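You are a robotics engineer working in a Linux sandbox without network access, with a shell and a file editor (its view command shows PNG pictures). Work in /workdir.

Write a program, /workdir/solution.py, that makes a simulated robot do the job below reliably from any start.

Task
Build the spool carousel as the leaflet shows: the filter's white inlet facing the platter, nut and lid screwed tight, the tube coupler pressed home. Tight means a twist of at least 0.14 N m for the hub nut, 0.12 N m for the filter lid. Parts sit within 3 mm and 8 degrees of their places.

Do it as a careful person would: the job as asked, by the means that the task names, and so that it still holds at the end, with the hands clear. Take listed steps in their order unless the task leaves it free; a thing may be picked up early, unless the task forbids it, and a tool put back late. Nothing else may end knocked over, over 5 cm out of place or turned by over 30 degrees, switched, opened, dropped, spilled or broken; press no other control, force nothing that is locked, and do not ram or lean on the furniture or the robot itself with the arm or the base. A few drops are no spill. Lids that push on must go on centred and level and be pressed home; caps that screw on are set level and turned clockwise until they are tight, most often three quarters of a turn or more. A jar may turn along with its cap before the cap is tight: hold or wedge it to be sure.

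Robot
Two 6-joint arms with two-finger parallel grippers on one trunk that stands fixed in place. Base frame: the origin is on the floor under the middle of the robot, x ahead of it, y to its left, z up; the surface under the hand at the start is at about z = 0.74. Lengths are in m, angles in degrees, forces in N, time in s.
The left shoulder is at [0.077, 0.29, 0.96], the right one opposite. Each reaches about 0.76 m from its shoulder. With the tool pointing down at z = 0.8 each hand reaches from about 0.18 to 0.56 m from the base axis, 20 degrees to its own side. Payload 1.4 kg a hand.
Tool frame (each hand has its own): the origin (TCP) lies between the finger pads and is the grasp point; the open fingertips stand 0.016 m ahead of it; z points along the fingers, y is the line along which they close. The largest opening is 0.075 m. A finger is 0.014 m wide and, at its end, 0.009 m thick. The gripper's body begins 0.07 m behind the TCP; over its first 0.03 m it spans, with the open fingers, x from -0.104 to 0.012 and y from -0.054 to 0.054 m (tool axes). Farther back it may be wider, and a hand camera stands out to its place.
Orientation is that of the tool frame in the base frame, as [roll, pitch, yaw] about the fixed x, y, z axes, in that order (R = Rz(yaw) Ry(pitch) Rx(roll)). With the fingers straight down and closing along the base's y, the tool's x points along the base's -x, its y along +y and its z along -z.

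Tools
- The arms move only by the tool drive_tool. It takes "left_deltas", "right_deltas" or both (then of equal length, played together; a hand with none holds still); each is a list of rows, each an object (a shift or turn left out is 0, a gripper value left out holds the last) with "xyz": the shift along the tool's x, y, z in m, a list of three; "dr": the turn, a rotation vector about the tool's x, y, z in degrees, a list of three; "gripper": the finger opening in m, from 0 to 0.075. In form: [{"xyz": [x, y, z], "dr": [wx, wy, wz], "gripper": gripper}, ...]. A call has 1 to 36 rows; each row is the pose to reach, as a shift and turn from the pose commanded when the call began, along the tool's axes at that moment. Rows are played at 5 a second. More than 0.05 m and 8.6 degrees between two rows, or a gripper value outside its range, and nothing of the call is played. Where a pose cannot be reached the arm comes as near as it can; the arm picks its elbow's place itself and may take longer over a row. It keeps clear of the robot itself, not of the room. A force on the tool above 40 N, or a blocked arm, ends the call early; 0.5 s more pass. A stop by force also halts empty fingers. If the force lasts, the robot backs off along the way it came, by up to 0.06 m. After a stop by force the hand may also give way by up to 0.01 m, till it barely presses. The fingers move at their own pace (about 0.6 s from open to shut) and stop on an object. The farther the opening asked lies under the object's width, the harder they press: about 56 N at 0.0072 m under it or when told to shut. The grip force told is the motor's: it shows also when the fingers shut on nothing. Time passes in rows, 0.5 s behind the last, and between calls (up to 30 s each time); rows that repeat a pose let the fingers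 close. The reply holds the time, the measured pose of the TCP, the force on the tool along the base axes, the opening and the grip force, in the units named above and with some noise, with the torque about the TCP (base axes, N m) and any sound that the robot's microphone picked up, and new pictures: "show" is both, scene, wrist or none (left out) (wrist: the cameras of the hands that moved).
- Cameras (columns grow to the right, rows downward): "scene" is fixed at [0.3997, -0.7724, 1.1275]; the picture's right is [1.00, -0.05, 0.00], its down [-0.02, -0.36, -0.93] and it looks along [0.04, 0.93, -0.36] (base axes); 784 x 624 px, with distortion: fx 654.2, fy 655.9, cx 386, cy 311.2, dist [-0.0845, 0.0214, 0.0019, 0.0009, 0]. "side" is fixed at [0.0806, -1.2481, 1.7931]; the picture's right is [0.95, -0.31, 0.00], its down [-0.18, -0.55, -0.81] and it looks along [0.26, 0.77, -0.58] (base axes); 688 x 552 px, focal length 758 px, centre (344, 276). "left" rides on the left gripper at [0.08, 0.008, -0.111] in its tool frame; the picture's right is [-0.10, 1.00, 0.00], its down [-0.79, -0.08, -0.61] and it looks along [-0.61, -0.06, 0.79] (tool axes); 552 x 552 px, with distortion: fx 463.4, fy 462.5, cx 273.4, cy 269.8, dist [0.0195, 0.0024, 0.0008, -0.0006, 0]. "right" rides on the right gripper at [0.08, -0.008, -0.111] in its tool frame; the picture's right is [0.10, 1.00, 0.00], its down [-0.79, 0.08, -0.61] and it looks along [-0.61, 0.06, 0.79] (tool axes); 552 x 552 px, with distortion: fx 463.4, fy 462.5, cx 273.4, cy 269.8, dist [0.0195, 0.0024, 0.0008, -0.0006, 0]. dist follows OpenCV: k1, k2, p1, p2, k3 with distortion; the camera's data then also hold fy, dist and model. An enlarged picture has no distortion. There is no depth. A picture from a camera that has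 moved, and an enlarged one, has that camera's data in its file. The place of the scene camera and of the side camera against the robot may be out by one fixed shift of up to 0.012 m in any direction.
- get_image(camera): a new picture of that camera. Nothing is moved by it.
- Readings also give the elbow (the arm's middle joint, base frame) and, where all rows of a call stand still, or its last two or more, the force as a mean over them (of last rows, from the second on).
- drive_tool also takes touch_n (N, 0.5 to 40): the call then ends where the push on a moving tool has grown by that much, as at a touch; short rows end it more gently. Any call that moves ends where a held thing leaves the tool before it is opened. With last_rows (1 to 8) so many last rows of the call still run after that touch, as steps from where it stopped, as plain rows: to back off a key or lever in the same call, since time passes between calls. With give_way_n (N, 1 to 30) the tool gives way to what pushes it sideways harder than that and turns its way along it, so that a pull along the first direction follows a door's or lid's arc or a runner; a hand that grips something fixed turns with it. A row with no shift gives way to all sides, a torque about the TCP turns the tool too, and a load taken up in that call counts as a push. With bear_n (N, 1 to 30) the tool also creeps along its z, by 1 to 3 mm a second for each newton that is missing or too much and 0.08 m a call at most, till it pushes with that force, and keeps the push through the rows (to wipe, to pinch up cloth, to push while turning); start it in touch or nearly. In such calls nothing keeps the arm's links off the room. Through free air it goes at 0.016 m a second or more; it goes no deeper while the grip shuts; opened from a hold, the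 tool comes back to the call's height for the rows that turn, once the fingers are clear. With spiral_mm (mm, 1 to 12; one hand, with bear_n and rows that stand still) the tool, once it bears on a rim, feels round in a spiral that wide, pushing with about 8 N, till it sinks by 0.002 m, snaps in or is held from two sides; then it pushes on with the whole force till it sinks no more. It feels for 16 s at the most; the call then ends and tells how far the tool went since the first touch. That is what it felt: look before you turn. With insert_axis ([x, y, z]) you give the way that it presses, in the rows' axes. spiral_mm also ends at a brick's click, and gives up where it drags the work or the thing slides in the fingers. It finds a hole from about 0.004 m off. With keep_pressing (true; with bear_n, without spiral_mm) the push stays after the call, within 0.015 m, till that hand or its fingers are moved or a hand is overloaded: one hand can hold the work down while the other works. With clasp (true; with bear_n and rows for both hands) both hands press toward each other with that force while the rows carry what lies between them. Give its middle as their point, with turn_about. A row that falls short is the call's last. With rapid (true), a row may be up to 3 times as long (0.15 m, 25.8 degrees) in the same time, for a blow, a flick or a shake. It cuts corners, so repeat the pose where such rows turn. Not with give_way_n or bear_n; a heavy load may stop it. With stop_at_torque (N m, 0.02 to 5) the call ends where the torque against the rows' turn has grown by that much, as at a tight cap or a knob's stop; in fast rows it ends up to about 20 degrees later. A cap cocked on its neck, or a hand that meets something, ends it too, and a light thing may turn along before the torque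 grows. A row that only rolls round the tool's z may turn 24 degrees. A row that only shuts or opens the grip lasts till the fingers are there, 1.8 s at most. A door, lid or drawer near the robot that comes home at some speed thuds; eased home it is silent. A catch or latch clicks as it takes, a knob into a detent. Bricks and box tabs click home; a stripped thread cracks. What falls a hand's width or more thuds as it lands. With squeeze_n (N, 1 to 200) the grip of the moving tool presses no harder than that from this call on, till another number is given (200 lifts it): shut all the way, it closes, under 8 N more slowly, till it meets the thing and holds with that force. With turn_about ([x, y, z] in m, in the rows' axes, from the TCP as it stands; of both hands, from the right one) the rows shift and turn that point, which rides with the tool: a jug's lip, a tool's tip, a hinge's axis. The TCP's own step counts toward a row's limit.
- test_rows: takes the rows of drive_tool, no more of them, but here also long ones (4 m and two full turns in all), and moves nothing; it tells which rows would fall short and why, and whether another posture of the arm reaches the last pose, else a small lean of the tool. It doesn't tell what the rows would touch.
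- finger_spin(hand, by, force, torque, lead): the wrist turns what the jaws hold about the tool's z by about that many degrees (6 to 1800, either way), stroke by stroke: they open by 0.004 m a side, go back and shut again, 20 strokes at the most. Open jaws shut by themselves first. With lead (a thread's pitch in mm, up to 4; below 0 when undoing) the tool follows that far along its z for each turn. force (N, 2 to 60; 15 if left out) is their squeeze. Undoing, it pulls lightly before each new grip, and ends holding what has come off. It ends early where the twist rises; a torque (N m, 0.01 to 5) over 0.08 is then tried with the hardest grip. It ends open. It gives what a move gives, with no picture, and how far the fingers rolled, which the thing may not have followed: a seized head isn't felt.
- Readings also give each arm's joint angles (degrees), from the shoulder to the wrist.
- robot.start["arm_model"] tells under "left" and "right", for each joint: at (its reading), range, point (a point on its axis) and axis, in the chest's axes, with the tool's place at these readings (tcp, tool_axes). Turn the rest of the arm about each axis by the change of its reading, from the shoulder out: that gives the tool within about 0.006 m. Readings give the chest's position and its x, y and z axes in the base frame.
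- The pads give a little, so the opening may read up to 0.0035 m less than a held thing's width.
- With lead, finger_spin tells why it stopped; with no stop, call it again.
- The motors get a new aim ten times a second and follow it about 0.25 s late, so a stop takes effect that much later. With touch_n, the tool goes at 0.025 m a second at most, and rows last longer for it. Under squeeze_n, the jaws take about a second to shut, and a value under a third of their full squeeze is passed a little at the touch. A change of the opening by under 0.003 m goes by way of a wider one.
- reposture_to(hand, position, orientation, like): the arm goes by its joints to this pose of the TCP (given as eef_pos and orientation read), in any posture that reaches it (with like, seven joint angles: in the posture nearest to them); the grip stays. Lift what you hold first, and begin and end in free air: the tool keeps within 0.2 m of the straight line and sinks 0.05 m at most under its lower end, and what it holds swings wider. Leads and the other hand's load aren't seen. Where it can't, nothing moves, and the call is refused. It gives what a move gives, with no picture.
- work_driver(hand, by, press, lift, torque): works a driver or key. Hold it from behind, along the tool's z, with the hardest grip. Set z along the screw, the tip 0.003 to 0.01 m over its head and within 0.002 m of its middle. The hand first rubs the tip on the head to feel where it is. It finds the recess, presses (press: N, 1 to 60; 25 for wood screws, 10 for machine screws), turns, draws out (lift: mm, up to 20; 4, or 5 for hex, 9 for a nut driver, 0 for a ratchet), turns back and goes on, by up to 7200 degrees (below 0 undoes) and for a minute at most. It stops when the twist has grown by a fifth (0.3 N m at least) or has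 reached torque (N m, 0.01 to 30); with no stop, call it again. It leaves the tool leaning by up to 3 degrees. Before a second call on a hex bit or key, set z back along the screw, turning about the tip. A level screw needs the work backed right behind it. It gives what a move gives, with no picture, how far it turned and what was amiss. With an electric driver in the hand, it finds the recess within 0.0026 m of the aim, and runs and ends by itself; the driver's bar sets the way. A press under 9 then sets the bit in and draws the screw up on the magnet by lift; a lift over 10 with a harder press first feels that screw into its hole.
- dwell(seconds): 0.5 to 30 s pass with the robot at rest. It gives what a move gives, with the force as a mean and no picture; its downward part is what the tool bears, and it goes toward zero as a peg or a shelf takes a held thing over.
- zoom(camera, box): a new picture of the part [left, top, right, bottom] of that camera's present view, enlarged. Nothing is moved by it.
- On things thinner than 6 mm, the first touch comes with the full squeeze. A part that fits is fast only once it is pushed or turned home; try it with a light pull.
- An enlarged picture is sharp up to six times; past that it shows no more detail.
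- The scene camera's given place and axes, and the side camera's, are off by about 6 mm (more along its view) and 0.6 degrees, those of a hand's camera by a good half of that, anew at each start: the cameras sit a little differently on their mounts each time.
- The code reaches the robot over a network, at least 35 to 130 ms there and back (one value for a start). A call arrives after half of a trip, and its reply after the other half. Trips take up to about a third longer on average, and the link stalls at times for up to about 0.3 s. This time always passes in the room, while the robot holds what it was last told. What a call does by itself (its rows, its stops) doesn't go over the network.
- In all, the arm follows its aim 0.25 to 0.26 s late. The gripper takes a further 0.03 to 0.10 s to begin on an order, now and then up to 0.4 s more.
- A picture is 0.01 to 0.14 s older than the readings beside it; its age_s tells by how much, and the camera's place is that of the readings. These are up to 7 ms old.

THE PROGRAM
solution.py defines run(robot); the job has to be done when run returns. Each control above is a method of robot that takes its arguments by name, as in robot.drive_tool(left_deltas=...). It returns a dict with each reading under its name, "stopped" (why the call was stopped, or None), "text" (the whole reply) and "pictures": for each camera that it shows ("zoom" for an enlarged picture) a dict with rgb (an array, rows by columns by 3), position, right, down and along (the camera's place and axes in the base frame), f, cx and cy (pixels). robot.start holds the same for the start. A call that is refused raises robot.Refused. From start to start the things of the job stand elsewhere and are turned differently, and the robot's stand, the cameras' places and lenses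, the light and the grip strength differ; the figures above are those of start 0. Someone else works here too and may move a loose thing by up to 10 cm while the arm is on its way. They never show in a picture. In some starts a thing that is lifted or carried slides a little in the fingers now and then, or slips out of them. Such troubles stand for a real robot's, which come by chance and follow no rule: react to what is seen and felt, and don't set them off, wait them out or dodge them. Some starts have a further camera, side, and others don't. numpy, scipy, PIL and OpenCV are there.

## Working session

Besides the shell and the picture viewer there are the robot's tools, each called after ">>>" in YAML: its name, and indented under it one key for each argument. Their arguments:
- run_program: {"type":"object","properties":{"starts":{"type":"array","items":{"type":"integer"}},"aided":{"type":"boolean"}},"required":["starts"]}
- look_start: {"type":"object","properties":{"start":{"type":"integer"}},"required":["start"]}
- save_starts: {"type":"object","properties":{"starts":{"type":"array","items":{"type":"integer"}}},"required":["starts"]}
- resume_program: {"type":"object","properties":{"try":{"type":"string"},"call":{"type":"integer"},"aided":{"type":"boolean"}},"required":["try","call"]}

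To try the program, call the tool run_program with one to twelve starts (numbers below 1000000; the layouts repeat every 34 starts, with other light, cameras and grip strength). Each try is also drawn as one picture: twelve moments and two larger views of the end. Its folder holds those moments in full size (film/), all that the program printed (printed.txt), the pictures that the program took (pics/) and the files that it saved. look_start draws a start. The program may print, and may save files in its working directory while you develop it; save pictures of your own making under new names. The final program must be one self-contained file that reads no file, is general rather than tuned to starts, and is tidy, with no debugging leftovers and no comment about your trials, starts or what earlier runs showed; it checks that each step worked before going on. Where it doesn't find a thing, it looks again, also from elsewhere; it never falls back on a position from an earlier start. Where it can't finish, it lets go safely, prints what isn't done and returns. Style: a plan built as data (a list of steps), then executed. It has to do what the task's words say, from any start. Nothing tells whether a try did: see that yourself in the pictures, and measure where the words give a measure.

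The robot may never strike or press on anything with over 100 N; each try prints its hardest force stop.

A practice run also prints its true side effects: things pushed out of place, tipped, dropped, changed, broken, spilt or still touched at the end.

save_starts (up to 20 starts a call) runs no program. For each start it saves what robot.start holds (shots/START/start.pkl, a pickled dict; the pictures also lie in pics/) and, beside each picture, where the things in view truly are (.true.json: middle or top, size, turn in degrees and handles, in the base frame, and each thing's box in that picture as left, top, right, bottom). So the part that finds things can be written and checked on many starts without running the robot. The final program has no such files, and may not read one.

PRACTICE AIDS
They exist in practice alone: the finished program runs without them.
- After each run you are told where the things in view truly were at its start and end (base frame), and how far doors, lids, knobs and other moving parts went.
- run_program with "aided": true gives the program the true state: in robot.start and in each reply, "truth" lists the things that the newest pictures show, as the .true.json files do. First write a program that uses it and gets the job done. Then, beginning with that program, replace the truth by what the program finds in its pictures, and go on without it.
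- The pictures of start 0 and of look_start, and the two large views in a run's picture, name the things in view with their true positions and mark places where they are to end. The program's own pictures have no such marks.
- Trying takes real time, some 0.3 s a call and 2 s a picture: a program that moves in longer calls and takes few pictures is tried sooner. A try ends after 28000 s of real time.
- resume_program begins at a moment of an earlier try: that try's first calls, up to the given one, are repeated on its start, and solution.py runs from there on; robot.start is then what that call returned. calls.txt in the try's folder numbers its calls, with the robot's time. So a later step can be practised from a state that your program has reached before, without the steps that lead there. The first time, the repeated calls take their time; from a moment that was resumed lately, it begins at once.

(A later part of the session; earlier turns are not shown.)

```bash
cd /workdir; cat src/g_finding.py src/h_room.py
```

```text
# ---------------------------------------------------------------------------------------------
# Finding things
# ---------------------------------------------------------------------------------------------

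BENCH = ((0.15, 0.80), (-0.58, 0.58))
FARTHEST = 0.55
ON_THE_LEVEL = [0.01, 0.01, 1e-6, 1e-5, 1e-5, 20 * DEG]


@dataclass(eq=False)
class Thing:
    """Something on the table; `wound` is how many degrees it has been screwed on, `fast` that it is tight or snapped in."""
    kind: str
    pose: np.ndarray
    wound: float = 0.0
    fast: bool = False

    @property
    def shape(self):
        return SHAPES[self.kind]

    @property
    def middle(self):
        return apply(self.pose, self.shape.middle)

    @property
    def top(self):
        return apply(self.pose, self.shape.corners)[:, 2].max()

    @property
    def upright(self):
        return self.pose[2, 2] > 0.9


def models(things, without=None):
    return [(t.shape, t.pose) for t in things if t is not without]


def on_bench(point):
    return all(low < value < high for value, (low, high) in zip(point, BENCH))


def level_grid(step, height=TABLE, bounds=BENCH):
    x, y = np.meshgrid(*(np.arange(*b, step) for b in bounds), indexing='ij')
    return np.stack([x, y, np.full_like(x, height)], -1)


def blobs(view, colour, height, areas):
    """Where patches of a colour lie, taken to be at `height`, with an area in the given range."""
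    mask = cv2.morphologyEx(view.mask(colour).astype(np.uint8), cv2.MORPH_CLOSE, np.ones((5, 5), np.uint8))
    _, _, stats, centres = cv2.connectedComponentsWithStats(mask)
    found = []
    for area, centre in zip(stats[1:, cv2.CC_STAT_AREA], centres[1:]):
        if area >= 8:
            point = view.on_level(centre, height)
            if areas[0] < area * view.pixel_size(point) ** 2 < areas[1] and on_bench(point):
                found.append(point)
    return found


def spots(view, spot, height):
    """Where a disc is brighter (or darker) than every part of a ring round it, and by how much."""
    cell, (x0, x1), (y0, y1) = min(spot.disc / 2, 2.5), *BENCH
    ground = np.array([[0, cell * MM, x0], [cell * MM, 0, y0], [0, 0, height]]) - np.outer(view.eye, UP)
    onto = view.matrix @ view.place[:3, :3].T @ ground
    size = int((y1 - y0) / MM / cell), int((x1 - x0) / MM / cell)
    inner, outer = (cv2.warpPerspective(pick(spot.sign * view.image, 2), onto, size, flags=cv2.INTER_LINEAR | cv2.WARP_INVERSE_MAP,
                                        borderValue=border) for pick, border in ((np.min, -999), (np.max, 0)))
    reach = round(spot.ring / cell)
    ring = cv2.circle(np.zeros((2 * reach + 1,) * 2, np.uint8), (reach, reach), reach, 1)
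    contrast = cv2.blur(inner, (int(1.5 * spot.disc / cell) | 1,) * 2) - cv2.dilate(cv2.blur(outer, (3, 3)), ring)
    rows, columns = np.nonzero((contrast > spot.least) & (contrast == cv2.dilate(contrast, np.ones_like(ring))))
    pixels = np.c_[columns, rows, np.ones(len(rows))] @ onto.T
    return [(view.on_level(pixel[:2] / pixel[2], height), strength)
            for pixel, strength in zip(pixels, contrast[rows, columns]) if 0 < pixel[2] < FARTHEST]


def floor_under(point, things):
    """The height of the table, or of a plate that lies above it, under a point."""
    heights = [TABLE]
    for thing in things:
        if thing.kind in ('base', 'tray', 'platter'):
            corners, local = thing.shape.solids[0].corners(), apply(inv(thing.pose), point)
            inside = ((local > corners.min(0)) & (local < corners.max(0)))[:2].all()
            if inside and (thing.kind != 'platter' or 0.017 < np.hypot(*local[:2]) < thing.shape.radius):
                heights.append(thing.pose[2, 3] + corners[:, 2].max())
    return max(heights)


def hints(view, kind, rest, things):
    """For each hint in a picture of a part that lies in the manner of `rest`: the poses that it may have."""
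    shape, cue = SHAPES[kind], KINDS[kind].cue
    if kind == 'tray':
        held = [(TRAY_SEATS[t.kind][:3, 3], t.pose[:3, 3]) for t in things if t.kind in TRAY_SEATS]
        pairs = [(seat, point, bearing(other - point) - bearing(other_seat - seat))
                 for (seat, point), (other_seat, other) in combinations(held, 2)
                 if abs(np.linalg.norm((other - point)[:2]) - np.linalg.norm(other_seat - seat)) < 0.02]
        return [[pose(p=[*point[:2], TABLE]) @ spin(angle + turn * DEG) @ pose(p=[*-seat[:2], 0]) for turn in range(-8, 9, 4)]
                for seat, point, angle in pairs[:1]]
    if isinstance(cue, Spot):
        mark = apply(rest, UP * cue.height * MM)
        points = [point for point, _ in spots(view, cue, TABLE + mark[2])]
    else:
        coloured = shape.colours == cue
        mark, area = apply(rest, shape.dots[coloured].mean(0)), shape.area * coloured.mean()
        points = blobs(view, cue, TABLE + mark[2], (0.05 * area, 0.75 * area))
    period = shape.period if rest[2, 2] > 0.9 else np.pi if len(shape.solids) == 1 else 2 * np.pi
    turns = np.arange(-16, 17, 4) * DEG if kind == 'leaflet' else np.arange(1e-6, period + 2e-6, min(period / 2, 0.006 / shape.size) or 1)
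    found = []
    for point in points:
        floor = TABLE if kind in TRAY_SEATS and rest is KINDS[kind].rests[0] else floor_under(point, things)
        point = view.on_level(view.project(point), floor + mark[2])
        if view.shows(point[None] + UP * 0.002, models(things)).all():
            found.append([pose(p=[*point[:2], floor]) @ spin(turn) @ pose(p=[*-mark[:2], 0]) @ rest for turn in turns])
    return found


def in_the_way(view, shape, T, things):
    """The models of those things that may hide some of a shape, or of what is just round it."""
    sight = apply(T, shape.middle) - view.eye
    return models(t for t in things for aside in [t.middle - view.eye]
                  if aside @ aside - (aside @ unit(sight)) ** 2 < (t.shape.size + shape.size + 0.015) ** 2)


def spill(view, shape, T, colour, others):
    """The share of the ground just round a shape that has the shape's colour."""
    middle = apply(T, shape.middle)
    reach = np.linalg.norm((apply(T, shape.corners) - middle)[:, :2], axis=1).max()
    ring = middle + polar(reach + 5 * MM, np.arange(24) * 15 * DEG, 0.0)
    return view.share(colour, ring, others + [(shape, T)])


def best_guess(view, kind, guesses, things, reach=0.012):
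    """The (score, pose) of the best of some guesses at a part's pose. A true find scores about 0.6."""
    shape, cue = SHAPES[kind], KINDS[kind].cue
    others = in_the_way(view, shape, guesses[0], things)
    if cue in HUES and kind != 'leaflet' and spill(view, shape, guesses[0], cue, others) > 0.3:
        return 0.0, guesses[0]
    shares = np.array([colour_share(view, shape, T, others) for T in guesses[::4]]).repeat(4)
    tried = [slide(view, shape, T, reach, others) for T, share in zip(guesses, shares) if share > max(0.3, 0.6 * shares.max())]
    T, edges = max(tried, key=lambda pair: pair[1] * (0.5 + colour_share(view, shape, pair[0], others)), default=(guesses[0], 0.0))
    if edges > 0.3:
        T = fit_edges([view], shape, T, ON_THE_LEVEL, 3 * MM, others).pose
        edges = slide(view, shape, T, 0, others)[1]
    return edges * colour_share(view, shape, T, others), T


def glints(view, things):
    """The (score, pose) of each likely ball in a picture. From afar its outline is too faint to go by."""
    glint, found, circle = KINDS['ball'].cue, [], polar(1.0, np.arange(16) * 22.5 * DEG, 0.0)
    for point, contrast in spots(view, glint, TABLE + glint.height * MM):
        floor = floor_under(point, things)
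        point = view.on_level(view.project(point), floor + glint.height * MM)
        T = pose(p=[*point[:2], floor])
        others = in_the_way(view, SHAPES['ball'], T, things)
        if view.shows(np.r_[[point], point + 0.002 * circle], others).all() and view.share('steel', point + 0.006 * circle, others) > 0.75:
            found.append((min(contrast / 55, 1) * min(0.3 + view.share('table', point + 0.022 * circle, others), 1), T))
    return found


def likeness(view, kind, T, others):
    """How much a part's surface looks as it should in an enlarged picture, from 0 to 1. A ball's is mottled."""
    if kind != 'ball':
        return colour_share(view, SHAPES[kind], T, others)
    count, facing = np.arange(150), view.place[:3, :3].T
    points = polar(np.sqrt(count / 150) * 6 * MM, count * 2.4, 0.0)[:, None] + polar(0.25 * MM, np.arange(6) * 60 * DEG, 0.0)
    points = apply(T, SHAPES[kind].middle) + points @ facing
    seen = view.shows(points[:, 0] - facing[2] * 6 * MM, others)
    return min(np.median(view.sample(view.image, view.project(points))[seen].std(1).mean(1)) / 7.8, 1) if seen.sum() > 30 else 0.0


def sightings(view, kind, rest, things):
    if kind == 'ball':
        return glints(view, things)
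    return [best_guess(view, kind, guesses, things) for guesses in hints(view, kind, rest, things)]


def taken(point, things):
    """Whether a part is already known to lie at a point. On a wide one that is built in, another may have fallen."""
    return any(np.linalg.norm((t.middle - point)[:2]) < min(t.shape.radius, 0.02 if t.pose[2, 3] > TABLE + 0.004 else 1) + 0.004
               for t in things if t.kind not in ('base', 'tray', 'leaflet'))


def search(views, kind, things):
    """The (score, pose) of each place at which the pictures agree on a part of some kind, the best first."""
    shape, found = SHAPES[kind], []
    for rest in KINDS[kind].rests:
        marks = [(score, T, view) for view in views for score, T in sightings(view, kind, rest, things) if score > 0.15]
        marks = [mark for mark in marks if not taken(apply(mark[1], shape.middle), things)]
        marks.sort(key=lambda mark: -mark[0] / mark[2].pixel_size(mark[1][:3, 3]) ** 0.5)
        while marks:
            _, T, best = marks[0]
            near = [np.linalg.norm(apply(mark[1], shape.middle) - apply(T, shape.middle)) < 0.014 for mark in marks]
            scores = {view: score for score, _, view in reversed([m for m, n in zip(marks, near) if n])}
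            marks = [m for m, n in zip(marks, near) if not n]
            dots, limit = apply(T, shape.dots[::10]), min(1.6 * best.pixel_size(T[:3, 3]), FARTHEST / best.focus[0])
            for view in views:
                if view.pixel_size(T[:3, 3]) < limit and view.shows(dots, in_the_way(view, shape, T, things)).mean() > 0.9:
                    scores.setdefault(view, 0.0)
            found.append((np.mean(sorted(scores.values())[-3:]) * (1 - 0.1 / len(scores)) * (1 if rest[2, 2] > 0.9 or kind == 'felt' else 0.7), T))
        if kind != 'felt' and any(score > 0.55 for score, _ in found):
            break
    return sorted(found, key=lambda pair: -pair[0])


def refine(views, thing, things):
    """A thing's pose from the nearest few pictures together; one alone misjudges how far off a tall or long thing is."""
    shape, others, dots = thing.shape, models(things, thing), apply(thing.pose, thing.shape.dots[::10])
    near = sorted((view for view in views if view.shows(dots).mean() > 0.6), key=lambda view: view.pixel_size(thing.middle))[:4]
    guesses = [thing.pose] + [slide(view, shape, thing.pose, 0.015, others)[0] for view in near]
    return max((fit_edges(near, shape, T, ON_THE_LEVEL, 3 * MM, others) for T in guesses), key=lambda fit: fit.share).pose


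def fit_base(view, guesses, others=lambda T: ()):
    """Fits the base from some rough guesses, allowing for an uncalibrated camera. Gives the best fit if it is any good."""
    shape, best = SHAPES['base'], None
    for T in guesses:
        T = slide(view, shape, T, 0.025, others(T))[0]
        for start in (10, 6, 3):
            fit = fit_edges([view], shape, T, [0.02] * 3 + [3 * DEG] * 3, start * MM, others(T))
            T = fit.pose
        if fit.seen > 120 and fit.share > (best.share if best else 0.55):
            best = fit
            if best.share > 0.85:
                break
    return best


def find_base(view, others=lambda T: ()):
    """Searches a picture for the base by its orange socket."""
    guesses = [pose(rot(UP * a), [*point[:2], TABLE]) @ at(-120)
               for point in blobs(view, 'orange', TABLE + 0.016, (120e-6, 1400e-6)) for a in np.arange(0, 360, 7.5) * DEG]
    shares = np.array([colour_share(view, SHAPES['base'], T, others(T)) for T in guesses])
    return fit_base(view, [guesses[i] for i in np.argsort(-shares)[:6] if shares[i] > 0.55], others)


def find_wall(views):
    """How far to the left the table's grey gives way to the wall's warmer tint."""
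    grid = level_grid(0.004, bounds=((0.32, 0.72), (0.34, 0.70)))[::3]
    rise, count = np.zeros(grid.shape[1] - 8), np.zeros(grid.shape[1] - 8)
    for view in views:
        red, _, blue = np.moveaxis(view.sample(view.image, view.project(grid)), -1, 0)
        tint = np.where(view.shows(grid.reshape(-1, 3)).reshape(red.shape), (red - blue) / (red + blue + 1), np.nan)
        steps = np.clip(tint[:, 8:] - tint[:, :-8], -0.02, 0.02)
        rise, count = rise + np.nansum(steps, 0), count + np.isfinite(steps).sum(0)
    return grid[0, np.convolve(rise / (count + 5), np.ones(7), 'same').argmax() + 4, 1]


def find_clutter(views, things):
    """Boxes round the coloured things that are not of the kit."""
    cells = level_grid(0.005, TABLE + 0.01)
    votes = np.zeros(cells.shape[:2])
    for view in views:
        pixels = view.project(cells)
        inside = ((pixels > 0) & (pixels < view.size - 1)).all(-1)
        u, v = pixels[inside].round().astype(int).T
        votes[inside] += view.mask('vivid')[v, u] - 1.0 * view.mask('table')[v, u]
    known = Room([box for t in things for box in footprints(t.shape, t.pose)], wall=1.0).distance(cells - UP * 0.009)
    count, labels = cv2.connectedComponents(((votes > 0) & (known > 0.015)).astype(np.uint8))
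    patches = [cells[labels == k][:, :2].astype(np.float32) for k in range(1, count)]
    return [(*centre, angle * DEG, size[0] / 2, size[1] / 2, 0.005, TABLE + 0.03)
            for centre, size, angle in (cv2.minAreaRect(patch) for patch in patches if len(patch) >= 4)]


# ---------------------------------------------------------------------------------------------
# Keeping clear of things
# ---------------------------------------------------------------------------------------------

def hull(opening):
    """Spheres (x, y, z, radius) that cover the hand and its camera, in the tool's frame."""
    half = opening / 2 / MM
    finger = [(x, y, z, 1) for x in (-6, 0, 6) for y in (1, 8) for z in (15, 7)]
    finger += [(x, 4.5, z, 5) for z, far in ((4, -14), (-4, -21), (-12, -28)) for x in np.arange(2, far, -7.0)]
    finger += [(x, y, z, 8) for z, far, ys in ((-24, -38, (7,)), (-36, -52, (8, 12)), (-48, -74, (8, 17)), (-58, -96, (8, 23)))
               for x in np.arange(0, far, -12.0) for y in ys]
    spheres = [(x, side * (half + y), z, r) for x, y, z, r in finger for side in (-1, 1)]
    spheres += [(x, y, -76, 15) for x in np.linspace(-92, 0, 5) for y in np.linspace(-42, 42, 5)]
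    spheres += [(-48, 0, z, 42) for z in (-115, -160, -205, -245)] + [(x, 0, -130, 14) for x in (10, 30, 50)]
    return np.array(spheres + [(88, 0, -125, 28)]) * MM


def footprints(shape, T):
    """Upright, rounded boxes (x, y, angle, half length, half width, rounding, top) around a shape's solids."""
    boxes = []
    for solid in shape.solids:
        frame = T @ solid.frame
        corners = apply(frame, solid.corners())
        if isinstance(solid, Turned) and abs(frame[2, 2]) > 0.97:
            boxes.append((*corners[:, :2].mean(0), 0, 0, 0, solid.radius, corners[:, 2].max()))
        else:
            centre, size, angle = cv2.minAreaRect(corners[:, :2].astype(np.float32))
            boxes.append((*centre, angle * DEG, size[0] / 2, size[1] / 2, 0, corners[:, 2].max()))
    return boxes


class Room:
    """What stands on and around the table: boxes that reach down to it, the leaning leaflet and the wall."""

    def __init__(self, boxes=(), leaflet=None, wall=0.42):
        self.boxes, self.leaflet, self.wall = np.array(list(boxes) + footprints(SHELF, np.eye(4))), leaflet, wall

    def distance(self, points):
        """How far points are from the nearest obstacle; distances over 0.1 may come out too large."""
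        x, y, z = np.moveaxis(points, -1, 0)
        gaps = self.wall - y
        if self.leaflet is not None:
            sheet = SHAPES['leaflet'].solids[0]
            up, along, ahead = np.moveaxis(apply(inv(self.leaflet @ sheet.frame), points), -1, 0)
            low, high = sheet.points.min(0), sheet.points.max(0)
            gaps = np.minimum(gaps, np.maximum.reduce([ahead, up - high[0], along - high[1], low[1] - along]))
        low, high = np.array([x.min(), y.min(), z.min()]) - 0.1, np.array([x.max(), y.max()]) + 0.1
        for cx, cy, angle, length, width, rounding, top in self.boxes.astype(points.dtype):
            reach = np.hypot(length, width) + rounding
            if top > low[2] and low[0] - reach < cx < high[0] + reach and low[1] - reach < cy < high[1] + reach:
                c, s = np.cos(angle), np.sin(angle)
                u, v = abs(c * (x - cx) + s * (y - cy)) - length, abs(c * (y - cy) - s * (x - cx)) - width
                aside = np.hypot(np.maximum(u, 0), np.maximum(v, 0)) + np.minimum(np.maximum(u, v), 0) - rounding
                above = z - top
                gap = np.hypot(np.maximum(aside, 0), np.maximum(above, 0)) + np.minimum(np.maximum(aside, above), 0)
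                gaps = np.minimum(gaps, gap)
        return gaps

    def gaps(self, poses, spheres):
        """The distance from any obstacle of spheres that ride with each of some poses. Small ones may graze the table."""
        poses = np.asarray(poses, np.float32).reshape(-1, 4, 4)
        points = spheres[:, :3].astype(np.float32) @ poses[:, :3, :3].transpose(0, 2, 1) + poses[:, None, :3, 3]
        table = points[..., 2] - TABLE + np.where(spheres[:, 3] > 6 * MM, 0, 6 * MM)
        return np.minimum(self.distance(points), table) - spheres[:, 3]

    def clearance(self, poses, spheres):
        return self.gaps(poses, spheres).min(1)


def bearing_of(arm, point):
    """The direction in which a point lies from an arm's shoulder."""
    return bearing(point - arm.chain.shoulder)


def above(arm, T, height):
    """A pose raised by `height` and, where the arm is too short for that, drawn in towards it."""
    inward = -polar(1.0, bearing_of(arm, T[:3, 3]), 0.0)
    poses = np.array([shifted(T, UP * height + inward * d) for d in np.arange(0, 0.1, 0.001)])
    room = arm.room(poses)
    good = room > min(2 * DEG, arm.room(T))
    return poses[good.argmax() if good.any() else room.argmax()]


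def sweep(arm, start, end, step):
    """Poses along the straight line between two postures in joint space."""
    a, b = arm.true.inverse(start), arm.true.inverse(end)
    poses = [arm.true.forward(a + (b - a) * t) for t in np.linspace(0, 1, 7)]
    moves = np.array([difference(p, q) for p, q in zip(poses[1:], poses)])
    rows = 6 * max(np.linalg.norm(moves[:, :3], axis=1).max() / step, np.linalg.norm(moves[:, 3:], axis=1).max() / (8.8 * DEG))
    return [arm.true.forward(a + (b - a) * t) for t in eased(rows)]


def route(arm, end, room, spheres, step=0.045):
    """A way to a pose: up as far as needed, across, and down."""
    start, best = arm.goal, None
    wanted = min(0.022, room.clearance([start, end], spheres).min() + 0.015)
    for level in min(start[2, 3], end[2, 3]) + np.arange(0, 0.26, 0.02):
        up, down = (max(level - T[2, 3], 0) for T in (start, end))
        ends = np.array([above(arm, start, up), above(arm, end, down)])
        if arm.room(ends).min() < 0:
            continue
        across = sweep(arm, *ends, 0.015)
        gap = room.clearance(across, spheres).min()
        if best is None or gap > best[0] + MM:
            best = gap, up, down, ends
        if gap >= wanted:
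            break
    if best is None or best[0] < 2 * MM:
        raise Trouble(f'no clear way for the {arm.name} arm')
    _, up, down, ends = best
    rise = [above(arm, start, up * t) for t in eased(up / 0.035)] if up else []
    sink = [above(arm, end, down * (1 - t)) for t in eased(down / 0.03)] if down else []
    return rise + sweep(arm, *ends, step) + sink


def viewpoints(arm, point, room, distances):
    """Tool poses from which the camera sees a point well clear of the fingers."""
    poses = [tool_pose((0, 0, 0), bearing_of(arm, point) + turn * DEG, pitch * DEG)
             for turn, pitch in product(range(-90, 91, 15), range(-25, 45, 5))]
    sight = unit(np.array([0, -0.19, 1]))
    poses = np.array([shifted(T, point - apply(T @ arm.camera, sight * d)) for T in poses for d in distances])
    poses = poses[arm.room(poses) > 4 * DEG]
    if len(poses):
        behind_shelf = SHELF.solids[0].blocks((poses @ arm.camera)[:, :3, 3], point - [0.02, 0, 0])
        poses = poses[(room.clearance(poses, hull(WIDE_OPEN)) > 0.02) & ~behind_shelf]
    return poses
```

```bash
cd /workdir; cat src/i_bench.py src/j_grasps.py
```

```text
# ---------------------------------------------------------------------------------------------
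# The bench: the arms, and what they have seen
# ---------------------------------------------------------------------------------------------

# Where the left hand goes to look over the table (x, y, z, yaw and pitch in degrees); the right one mirrors it.
SURVEY = [(0.22, 0.16, 0.95, 15, -20), (0.26, 0.08, 1.0, 30, 0), (0.26, 0.28, 1.0, 45, 0), (0.30, 0.28, 1.0, 75, 0),
          (0.50, 0.28, 0.95, 45, 10), (0.46, 0.28, 1.0, 15, 10), (0.46, 0.12, 0.95, -30, 10), (0.30, 0.16, 1.0, -60, 10)]
# Until it has been seen, the table is taken to be covered with things, and with taller ones at the back.
UNSEEN = [(0.45, 0, 0, 0.3, 0.6, 0, 0.84), (0.88, 0, 0, 0.3, 0.6, 0, 0.93), (0.93, 0, 0, 0.3, 0.6, 0, 1.01)]
CLOSE_BY = [3 * MM, 3 * MM, 0.3 * MM, 0.3 * DEG, 0.3 * DEG, 10 * DEG]


class Bench:
    """Keeps the poses of the things that are known; `built` lists those that are in their places."""

    def __init__(self, robot, plan):
        self.arms = [Arm(robot, 'left', 1), Arm(robot, 'right', -1)]
        self.counts = Counter(['leaflet', 'tray'] + [step.kind for step in plan])
        self.things, self.built, self.mistakes = [], [], []
        self.clutter, self.wall, self.area = UNSEEN, 0.42, None
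        self.working = None

    def all(self, kind):
        return [t for t in self.things if t.kind == kind]

    def loose(self, kind):
        return [t for t in self.all(kind) if t not in self.built]

    @property
    def base(self):
        return self.built[0]

    def besides(self, *things):
        return [t for t in self.things if t not in things]

    # Getting about

    def nearest_first(self, point):
        return sorted(self.arms, key=lambda arm: np.linalg.norm(point - arm.chain.shoulder))

    def room(self, arm, *ignored):
        """What an arm must keep clear of."""
        side = arm.chain.side
        body = [(0.07, 0.3 * side, 0, 0, 0, 0.06, 1.1), (0.2, -0.33 * side, 0, 0.2, 0.08, 0, 1.4)]
        boxes = [box for t in self.besides(*ignored) if t.kind != 'leaflet'
                 for box in footprints(t.shape, t.pose) if box[-1] > TABLE + 7.5 * MM]
        return Room(boxes + body + self.clutter, next((t.pose for t in self.all('leaflet')), None), self.wall)

    def go(self, arm, T, grip=None, load=None, show=True):
        """Takes an arm to a pose, with the other one out of its way."""
        if self.working is not arm:
            if self.working:
                self.park(self.working)
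            arm.anchor()
        self.working = arm
        spheres = hull(max(arm.width, grip or 0))
        room = self.room(arm)
        if load:
            spheres, room = np.vstack([spheres, load.spheres]), self.room(arm, load.part)
        arm.follow(route(arm, T, room, spheres, 0.03 if load else 0.045), hold=2, grip=grip, show=show)

    def park(self, arm):
        self.go(arm, tool_pose([0.27, 0.33 * arm.chain.side, 1.05], 0, 14 * DEG), show=False)
        self.working = None

    def tour(self, arm, poses):
        """Pictures from those of some poses that an arm gets to."""
        views = []
        for T in poses:
            with suppress(Trouble):
                self.go(arm, T, WIDE_OPEN)
                views.append(arm.look())
        return views

    def survey(self, arm, variant=0):
        """Pictures of an arm's half of the table; each variant looks from somewhat different places."""
        side, shift = arm.chain.side, (-1) ** variant * min(variant, 1) * np.array([0.02, 0.04, 0, 12, 0])
        return self.tour(arm, [tool_pose([x, y * side, z], yaw * side * DEG, pitch * DEG)
                               for x, y, z, yaw, pitch in SURVEY + shift])

    def circle(self, arm, point, count, distances=(0.22, 0.28, 0.35)):
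        """Poses, as different as may be, from which an arm sees a point."""
        poses = viewpoints(arm, point, self.room(arm), distances)
        angles = arm.true.inverse(poses)
        easy = (angles[:, 1] > -15 * DEG) & (abs(angles[:, 5]) < 85 * DEG)
        poses, angles = poses[easy], angles[easy] * [2, 1.5, 1.5, 1.5, 2.5, 0.7]
        chosen = [np.linalg.norm(angles - angles.mean(0), axis=1).argmin()] if len(poses) else []
        while 0 < len(chosen) < count:
            chosen.append(np.linalg.norm(angles[:, None] - angles[chosen], axis=2).min(1).argmax())
        return poses[chosen[:1] + sorted(chosen[1:], key=lambda i: angles[i, 5])]

    def looks(self, arm, point, count, distances, load=None):
        """Pictures of a point, for as long as they are asked for: from where the hand is, then from round about."""
        if arm is self.working:
            yield arm.look()
        for T in self.circle(arm, point, count, distances):
            self.go(arm, T, load=load)
            yield arm.look()

    # Getting to know the table

    def prepare(self):
        """Looks the table over, calibrates both arms on the base and finds the parts."""
        for arm in self.arms:
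            self.park(arm)
        pictures, base = {arm: [] for arm in self.arms}, None
        for variant in range(3):
            for arm in self.arms:
                views = self.survey(arm, variant)
                balance_white(arm, views)
                find_mount(arm, views)
                pictures[arm] += [view.source for view in views]
            fits = [fit for arm in self.arms for source in pictures[arm] if (fit := find_base(arm.view(*source)))]
            if fits:
                base = max(fits, key=lambda fit: (fit.share - 0.45) * fit.seen).pose
                break
        if base is None:
            raise Trouble('the base is not to be seen')
        self.things = [Thing('base', self.calibrate_both(on_table(base)))]
        self.built = self.things[:]
        views = [arm.view(*source) for arm in self.arms for source in pictures[arm]]
        self.take_stock(views)
        for variant in (1, 2):
            if self.missing():
                views += [view for arm in self.arms[::-1] for view in self.survey(arm, variant)]
                self.take_stock(views[-2 * len(SURVEY):])
        if not self.all('leaflet'):
            raise Trouble('the leaflet is not to be seen')
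        places = np.array([t.middle[:2] for t in self.things if t.kind != 'leaflet'])
        beyond = (0.45, places[:, 1].min() - 0.4, 0, 0.4, 0.3, 0, TABLE + 0.085)
        self.wall, self.clutter, self.area = find_wall(views), find_clutter(views, self.things) + [beyond], ConvexHull(places)

    def calibrate_both(self, base):
        """Calibrates the arms in turn, till they agree on where the base is. Gives its pose."""
        for turn, arm in enumerate(self.arms[::-1] * 3):
            before, (base, seen) = base, self.calibrate_on(arm, base)
            log('  agree', step_text(base, before))  #DEV
            if turn and apart(base, before) < 0.028 and abs(heading(inv(before) @ base)) < 4 * DEG:
                return calibrate(arm, seen, before, 1e-5)[0]
        raise Trouble('the arms do not agree on where the base is')

    def calibrate_on(self, arm, base):
        """Calibrates an arm on pictures of the base from all sides. Gives the base's pose and the sightings."""
        for distances in ((0.22, 0.28, 0.35), (0.25, 0.32), (0.24, 0.3, 0.38)):
            seen, misses = [], np.array([])
            for T in self.circle(arm, apply(base, [0.025, 0, 0]), 8, distances):
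                for view in self.tour(arm, [T]):
                    fit = fit_base(view, [raised(base, z) @ spin(turn * DEG) for z in (0, 0.02, -0.02) for turn in (0, -6, 6, -12, 12)])
                    fit = fit if fit and fit.share > 0.74 else find_base(view)
                    if fit and fit.share > 0.74:
                        seen.append((view, fit))
                        base, misses = calibrate(arm, seen, on_table(seen[0][1].pose), 1)
            log(arm.name, 'calibration', misses.round(1), np.array([f.share for _, f in seen]))  #DEV
            if (misses < 3).sum() >= max(5, len(misses) - 2):
                return base, seen
            base = on_table(seen[-1][1].pose) if seen else base
            arm.adjust(arm.USUAL)
        raise Trouble(f'the {arm.name} arm could not be calibrated')

    def missing(self):
        return [kind for kind in KINDS if len(self.all(kind)) < self.counts[kind]]

    def take_stock(self, views):
        """Searches pictures for whatever is missing. Mere glints, and places that have misled before, need a better score."""
        known = len(self.things)
        for kind in self.missing():
            for score, T in search(views, kind, self.things):
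                thing = Thing(kind, T)
                doubts = (kind == 'ball') + sum(k == kind and np.linalg.norm(thing.middle - p) < 0.012 for k, p in self.mistakes)
                if doubts < 2 and score > 0.25 + 0.15 * doubts and kind in self.missing() and not taken(thing.middle, self.all(kind)):
                    self.things.append(thing)
                    log('found', kind, round(score, 2), T[:3, 3] / MM, 'lying' * int(T[2, 2] < 0.9))  #DEV
        for thing in reversed(self.things[known:]):
            if thing.kind == 'post' and thing.upright and self.all('tray'):
                thing.pose = raised(thing.pose, floor_under(thing.middle, self.things) - thing.pose[2, 3])
            if thing.kind in ('post', 'tray'):
                thing.pose = refine(views, thing, self.things)

    def lose(self, part):
        """Forgets a part that is not where it was thought to be, and looks for it, unless it cannot have come off."""
        if part.wound < 200 and not part.fast:
            self.things.remove(part)
            self.mistakes.append((part.kind, part.middle))
            self.recover(part.kind, np.r_[part.middle[:2], TABLE])

    def recover(self, kind, point):
        """Looks for a part that has gone from a point: first round there, then all over the table."""
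        arms, known = self.nearest_first(point), len(self.all(kind))
        self.take_stock(self.tour(arms[0], self.circle(arms[0], point, 3, (0.25, 0.3))))
        for variant, arm in product(range(3), arms):
            if len(self.all(kind)) == known:
                self.take_stock(self.survey(arm, variant))
        if len(self.all(kind)) == known:
            self.mistakes.clear()

    # Keeping track

    def shift(self, thing, T):
        """Takes a new pose for a thing; what is built moves with the base, and the balls with their cage."""
        for part in self.besides(thing):
            if (part in self.built or part.wound > 0) and (thing is self.base or (thing.kind, part.kind) == ('cage', 'ball')):
                part.pose = T @ inv(thing.pose) @ part.pose
        thing.pose = T

    def track(self, view, thing, reach=0.014):
        """Brings a thing's pose up to date from a picture. Tells whether it was found near where it should be."""
        others = self.besides(thing)
        if thing.kind == 'ball':
            near = [(score, T) for score, T in glints(view, others) if apart(T, thing.pose) < reach]
            score, T = max(near, key=lambda pair: pair[0], default=(0.0, None))
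        else:
            score, T = best_guess(view, thing.kind, [thing.pose], others, reach)
        if score > 0.4:
            self.shift(thing, T)
        return score > 0.4

    def track_around(self, view, point):
        """Brings up to date what lies round a point and shows well in a picture, unless it is too tall or long to judge."""
        for thing in self.besides(*self.built):
            near = np.linalg.norm(thing.middle - point) < 0.1 + thing.shape.radius
            if near and thing.kind not in ('leaflet', 'tray', 'post') and view.shows(apply(thing.pose, thing.shape.dots)).mean() > 0.7:
                self.track(view, thing)

    def measure(self, arm, thing, guesses=None, spread=CLOSE_BY, reach=0.006, view=None):
        """Fits a thing to an enlarged picture. Gives the fit, or None if the thing isn't there."""
        view = view or arm.zoom(thing.middle, thing.shape.size + reach + 0.002)
        shape, guesses = thing.shape, guesses or [thing.pose]
        others = in_the_way(view, shape, thing.pose, self.besides(thing))
        tried = [pair for T in guesses for turn in shape.turns for pair in slides(view, shape, T @ spin(turn), reach, others, 4)]
        fit = best_fit(view, shape, tried, spread, others)
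        if fit.share < 0.88 and shape.height > 4 * shape.radius:
            ahead = unit((thing.middle - view.eye) * [1, 1, 0])
            tried = [(shifted(fit.pose, ahead * reach * far), -abs(far)) for far in np.linspace(-1, 1, 9)]
            fit = best_fit(view, shape, tried, spread, others)
        colours = likeness(view, thing.kind, fit.pose, others)
        show(view, f'{thing.kind} {fit.share:.2f} {colours:.2f}', [(shape, fit.pose, others)])  #DEV
        log('  measure', thing.kind, f'{fit.share:.2f} {colours:.2f} {fit.seen:.0f}', step_text(fit.pose, thing.pose))  #DEV
        return fit if fit.share > 0.3 and colours > 0.5 and fit.seen > 10 else None

    def locate(self, arm, part, reach):
        """Measures where a loose part is, and in which of its ways it lies. If it isn't there, it is looked for."""
        view, rests = arm.zoom(part.middle, part.shape.size + reach + 0.002), KINDS[part.kind].rests
        best = self.measure(arm, part, reach=reach, view=view)
        for rest in rests if len(rests) > 1 and (best is None or best.share < 0.85) else ():
            for score, T in sightings(view, part.kind, rest, self.besides(part)):
                fit = score > 0.2 and not taken(T[:3, 3], self.besides(part)) and self.measure(arm, part, [T], reach=0.003, view=view)
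                if fit and fit.share > (best.share + 0.08 if best else 0.5):
                    best = fit
        if best is None:
            self.lose(part)
            raise Trouble(f'the {part.kind} was not where it had been seen')
        part.pose = best.pose

    def scrutinize(self, part):
        """Takes a close look at a loose part."""
        dots, others = apply(part.pose, part.shape.dots), models(t for t in self.things if t.top > part.top)
        for arm in self.nearest_first(part.middle):
            poses = sorted(self.circle(arm, part.middle, 8, (0.18, 0.22, 0.28)),
                           key=lambda T: round(hidden(dots, (T @ arm.camera)[:3, 3], others).mean(), 1))
            for view in self.tour(arm, poses[:1]):
                self.track_around(view, part.middle)
                return self.locate(arm, part, 0.01)
        self.lose(part)
        raise Trouble(f'the {part.kind} cannot be seen from close by')


# ---------------------------------------------------------------------------------------------
# Choosing how to hold a part
# ---------------------------------------------------------------------------------------------

YAWS = np.arange(0, 360, 10)
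PAD = np.array([0, 0, 11 * MM])
HOVER = 22 * MM
AWKWARD = 7.0


@dataclass(frozen=True)
class Seat:
    """Where a part is to go. It may be turned there by any multiple of `turns` degrees.

    It begins to engage `entry` above its pose, and the fingers let go of it `drop` above it.
    """
    pose: np.ndarray
    turns: int = 10
    entry: float = 0.0
    drop: float = 0.0
    stroke: int = 0


def grasps(part, things):
    """Tool poses in a part's frame, by pitch and yaw. The part's axis runs through PAD."""
    tips = KINDS[part.kind].tips * MM
    if part.upright:
        pitches, tips = np.r_[-20:46:5], max(tips, floor_under(part.middle, things) - part.pose[2, 3] - 1.5 * MM)
    else:
        pitches = np.r_[-80:-40:5, 45:81:5]
    heights = tips + 5 * MM * np.cos(pitches * DEG) + 6 * MM * abs(np.sin(pitches * DEG))
    if part.kind == 'ball':
        caged = any(t.kind == 'cage' and apart(t.pose, part.pose) < t.shape.radius + 0.01 for t in things)
        heights[:] = part.shape.radius + 3.5 * MM * caged
    row = [tool_pose(UP * height, 0, pitch * DEG) @ pose(p=-PAD) for height, pitch in zip(heights, pitches)]
    return np.array([spin(yaw * DEG) for yaw in YAWS]) @ np.array(row)[:, None]


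def either_end(part):
    """The frames, in its own, that a part may be given: of a lying felt either end may become the top."""
    reversed_frame = pose(np.diag([1.0, -1.0, -1.0]), UP * part.shape.height)
    return [np.eye(4)] + [reversed_frame] * (part.kind == 'felt' and not part.upright)


def shortfall(value, enough):
    return np.maximum(1 - value / enough, 0) ** 2


def effort(arm, poses, room, opening, lift, fussiness):
    """How awkward each of some tool poses is; infinite where the hand cannot get down to it from `lift` above.

    `fussiness` is how much it matters that the camera looks down steeply, which makes it judge distances well.
    """
    T = poses.reshape(-1, 4, 4)
    reach = np.minimum(arm.room(T), arm.room(pose(p=UP * lift) @ T))
    costs, within = np.full(len(T), np.inf), reach > 3 * DEG
    if within.any():
        T, eye, spheres = T[within], arm.camera[:3, 3], hull(opening)
        gaps = room.gaps(T, spheres)
        fingers, body = (gaps[:, chosen].min(1) for chosen in (spheres[:, 3] < 6 * MM, spheres[:, 3] > 6 * MM))
        sight = room.clearance(T, np.c_[np.linspace(0.25 * eye, eye, 12), np.full(12, 7 * MM)])
        slant = np.arccos(T[:, 2, :3] @ unit(eye - PAD))
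        q = arm.true.inverse(T)
        costs[within] = (3 * shortfall(reach[within], 20 * DEG) + 5 * shortfall(fingers, 7 * MM) + 3 * shortfall(body, 22 * MM)
                         + 3 * (sight < 0) + fussiness * (np.maximum(slant - 30 * DEG, 0) / (20 * DEG)) ** 2
                         + 0.3 / np.tan(np.minimum(q[:, 2] - 14 * DEG, 90 * DEG)) ** 2
                         + 0.2 * q[:, 5] ** 2 + 4 * np.minimum(q[:, 1], 0) ** 2 + 0.5 * np.arccos(-T[:, 2, 2].clip(-1, 1)) ** 2
                         + np.where((fingers > 0.5 * MM) & (body > 4 * MM), 0, np.inf))
    return costs.reshape(poses.shape[:-2])


def taking_effort(arm, kind, poses, room):
    """The effort of taking a part with the tool at each pose of a table."""
    allowed = np.isin(YAWS, KINDS[kind].sides) & (abs(poses[..., 2, 1]) < 0.18) & (poses[..., 2, 2] < -0.6)
    costs = np.full(allowed.shape, np.inf)
    costs[allowed] = effort(arm, poses[allowed], room, KINDS[kind].opening, 0.025, 0.3)
    return costs + 30 * poses[..., 2, 1] ** 2


def putting_effort(arm, kind, table, seat, room):
    """The effort of putting a part in its seat with the tool at each pose of a table, and of turning it there."""
    costs = effort(arm, raised(seat.pose, seat.drop) @ table, room, KINDS[kind].width * MM + 8 * MM,
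                   seat.entry - seat.drop + HOVER, 1.0 if seat.entry else 0.1)
    return np.mean([np.roll(costs, k, -1) for k in range(seat.stroke // 10 + 1)], 0)


def best_turned(costs, turns):
    """For each grasp the least cost, if the part may be turned by multiples of `turns` degrees."""
    return np.min([np.roll(costs, turn // 10, -1) for turn in range(0, 360, turns)], 0)


def unlike(poses, T):
    """Roughly the angle by which each of some poses is turned from T."""
    return np.linalg.norm(poses[..., :3, :3] - T[:3, :3], axis=(-2, -1))
```

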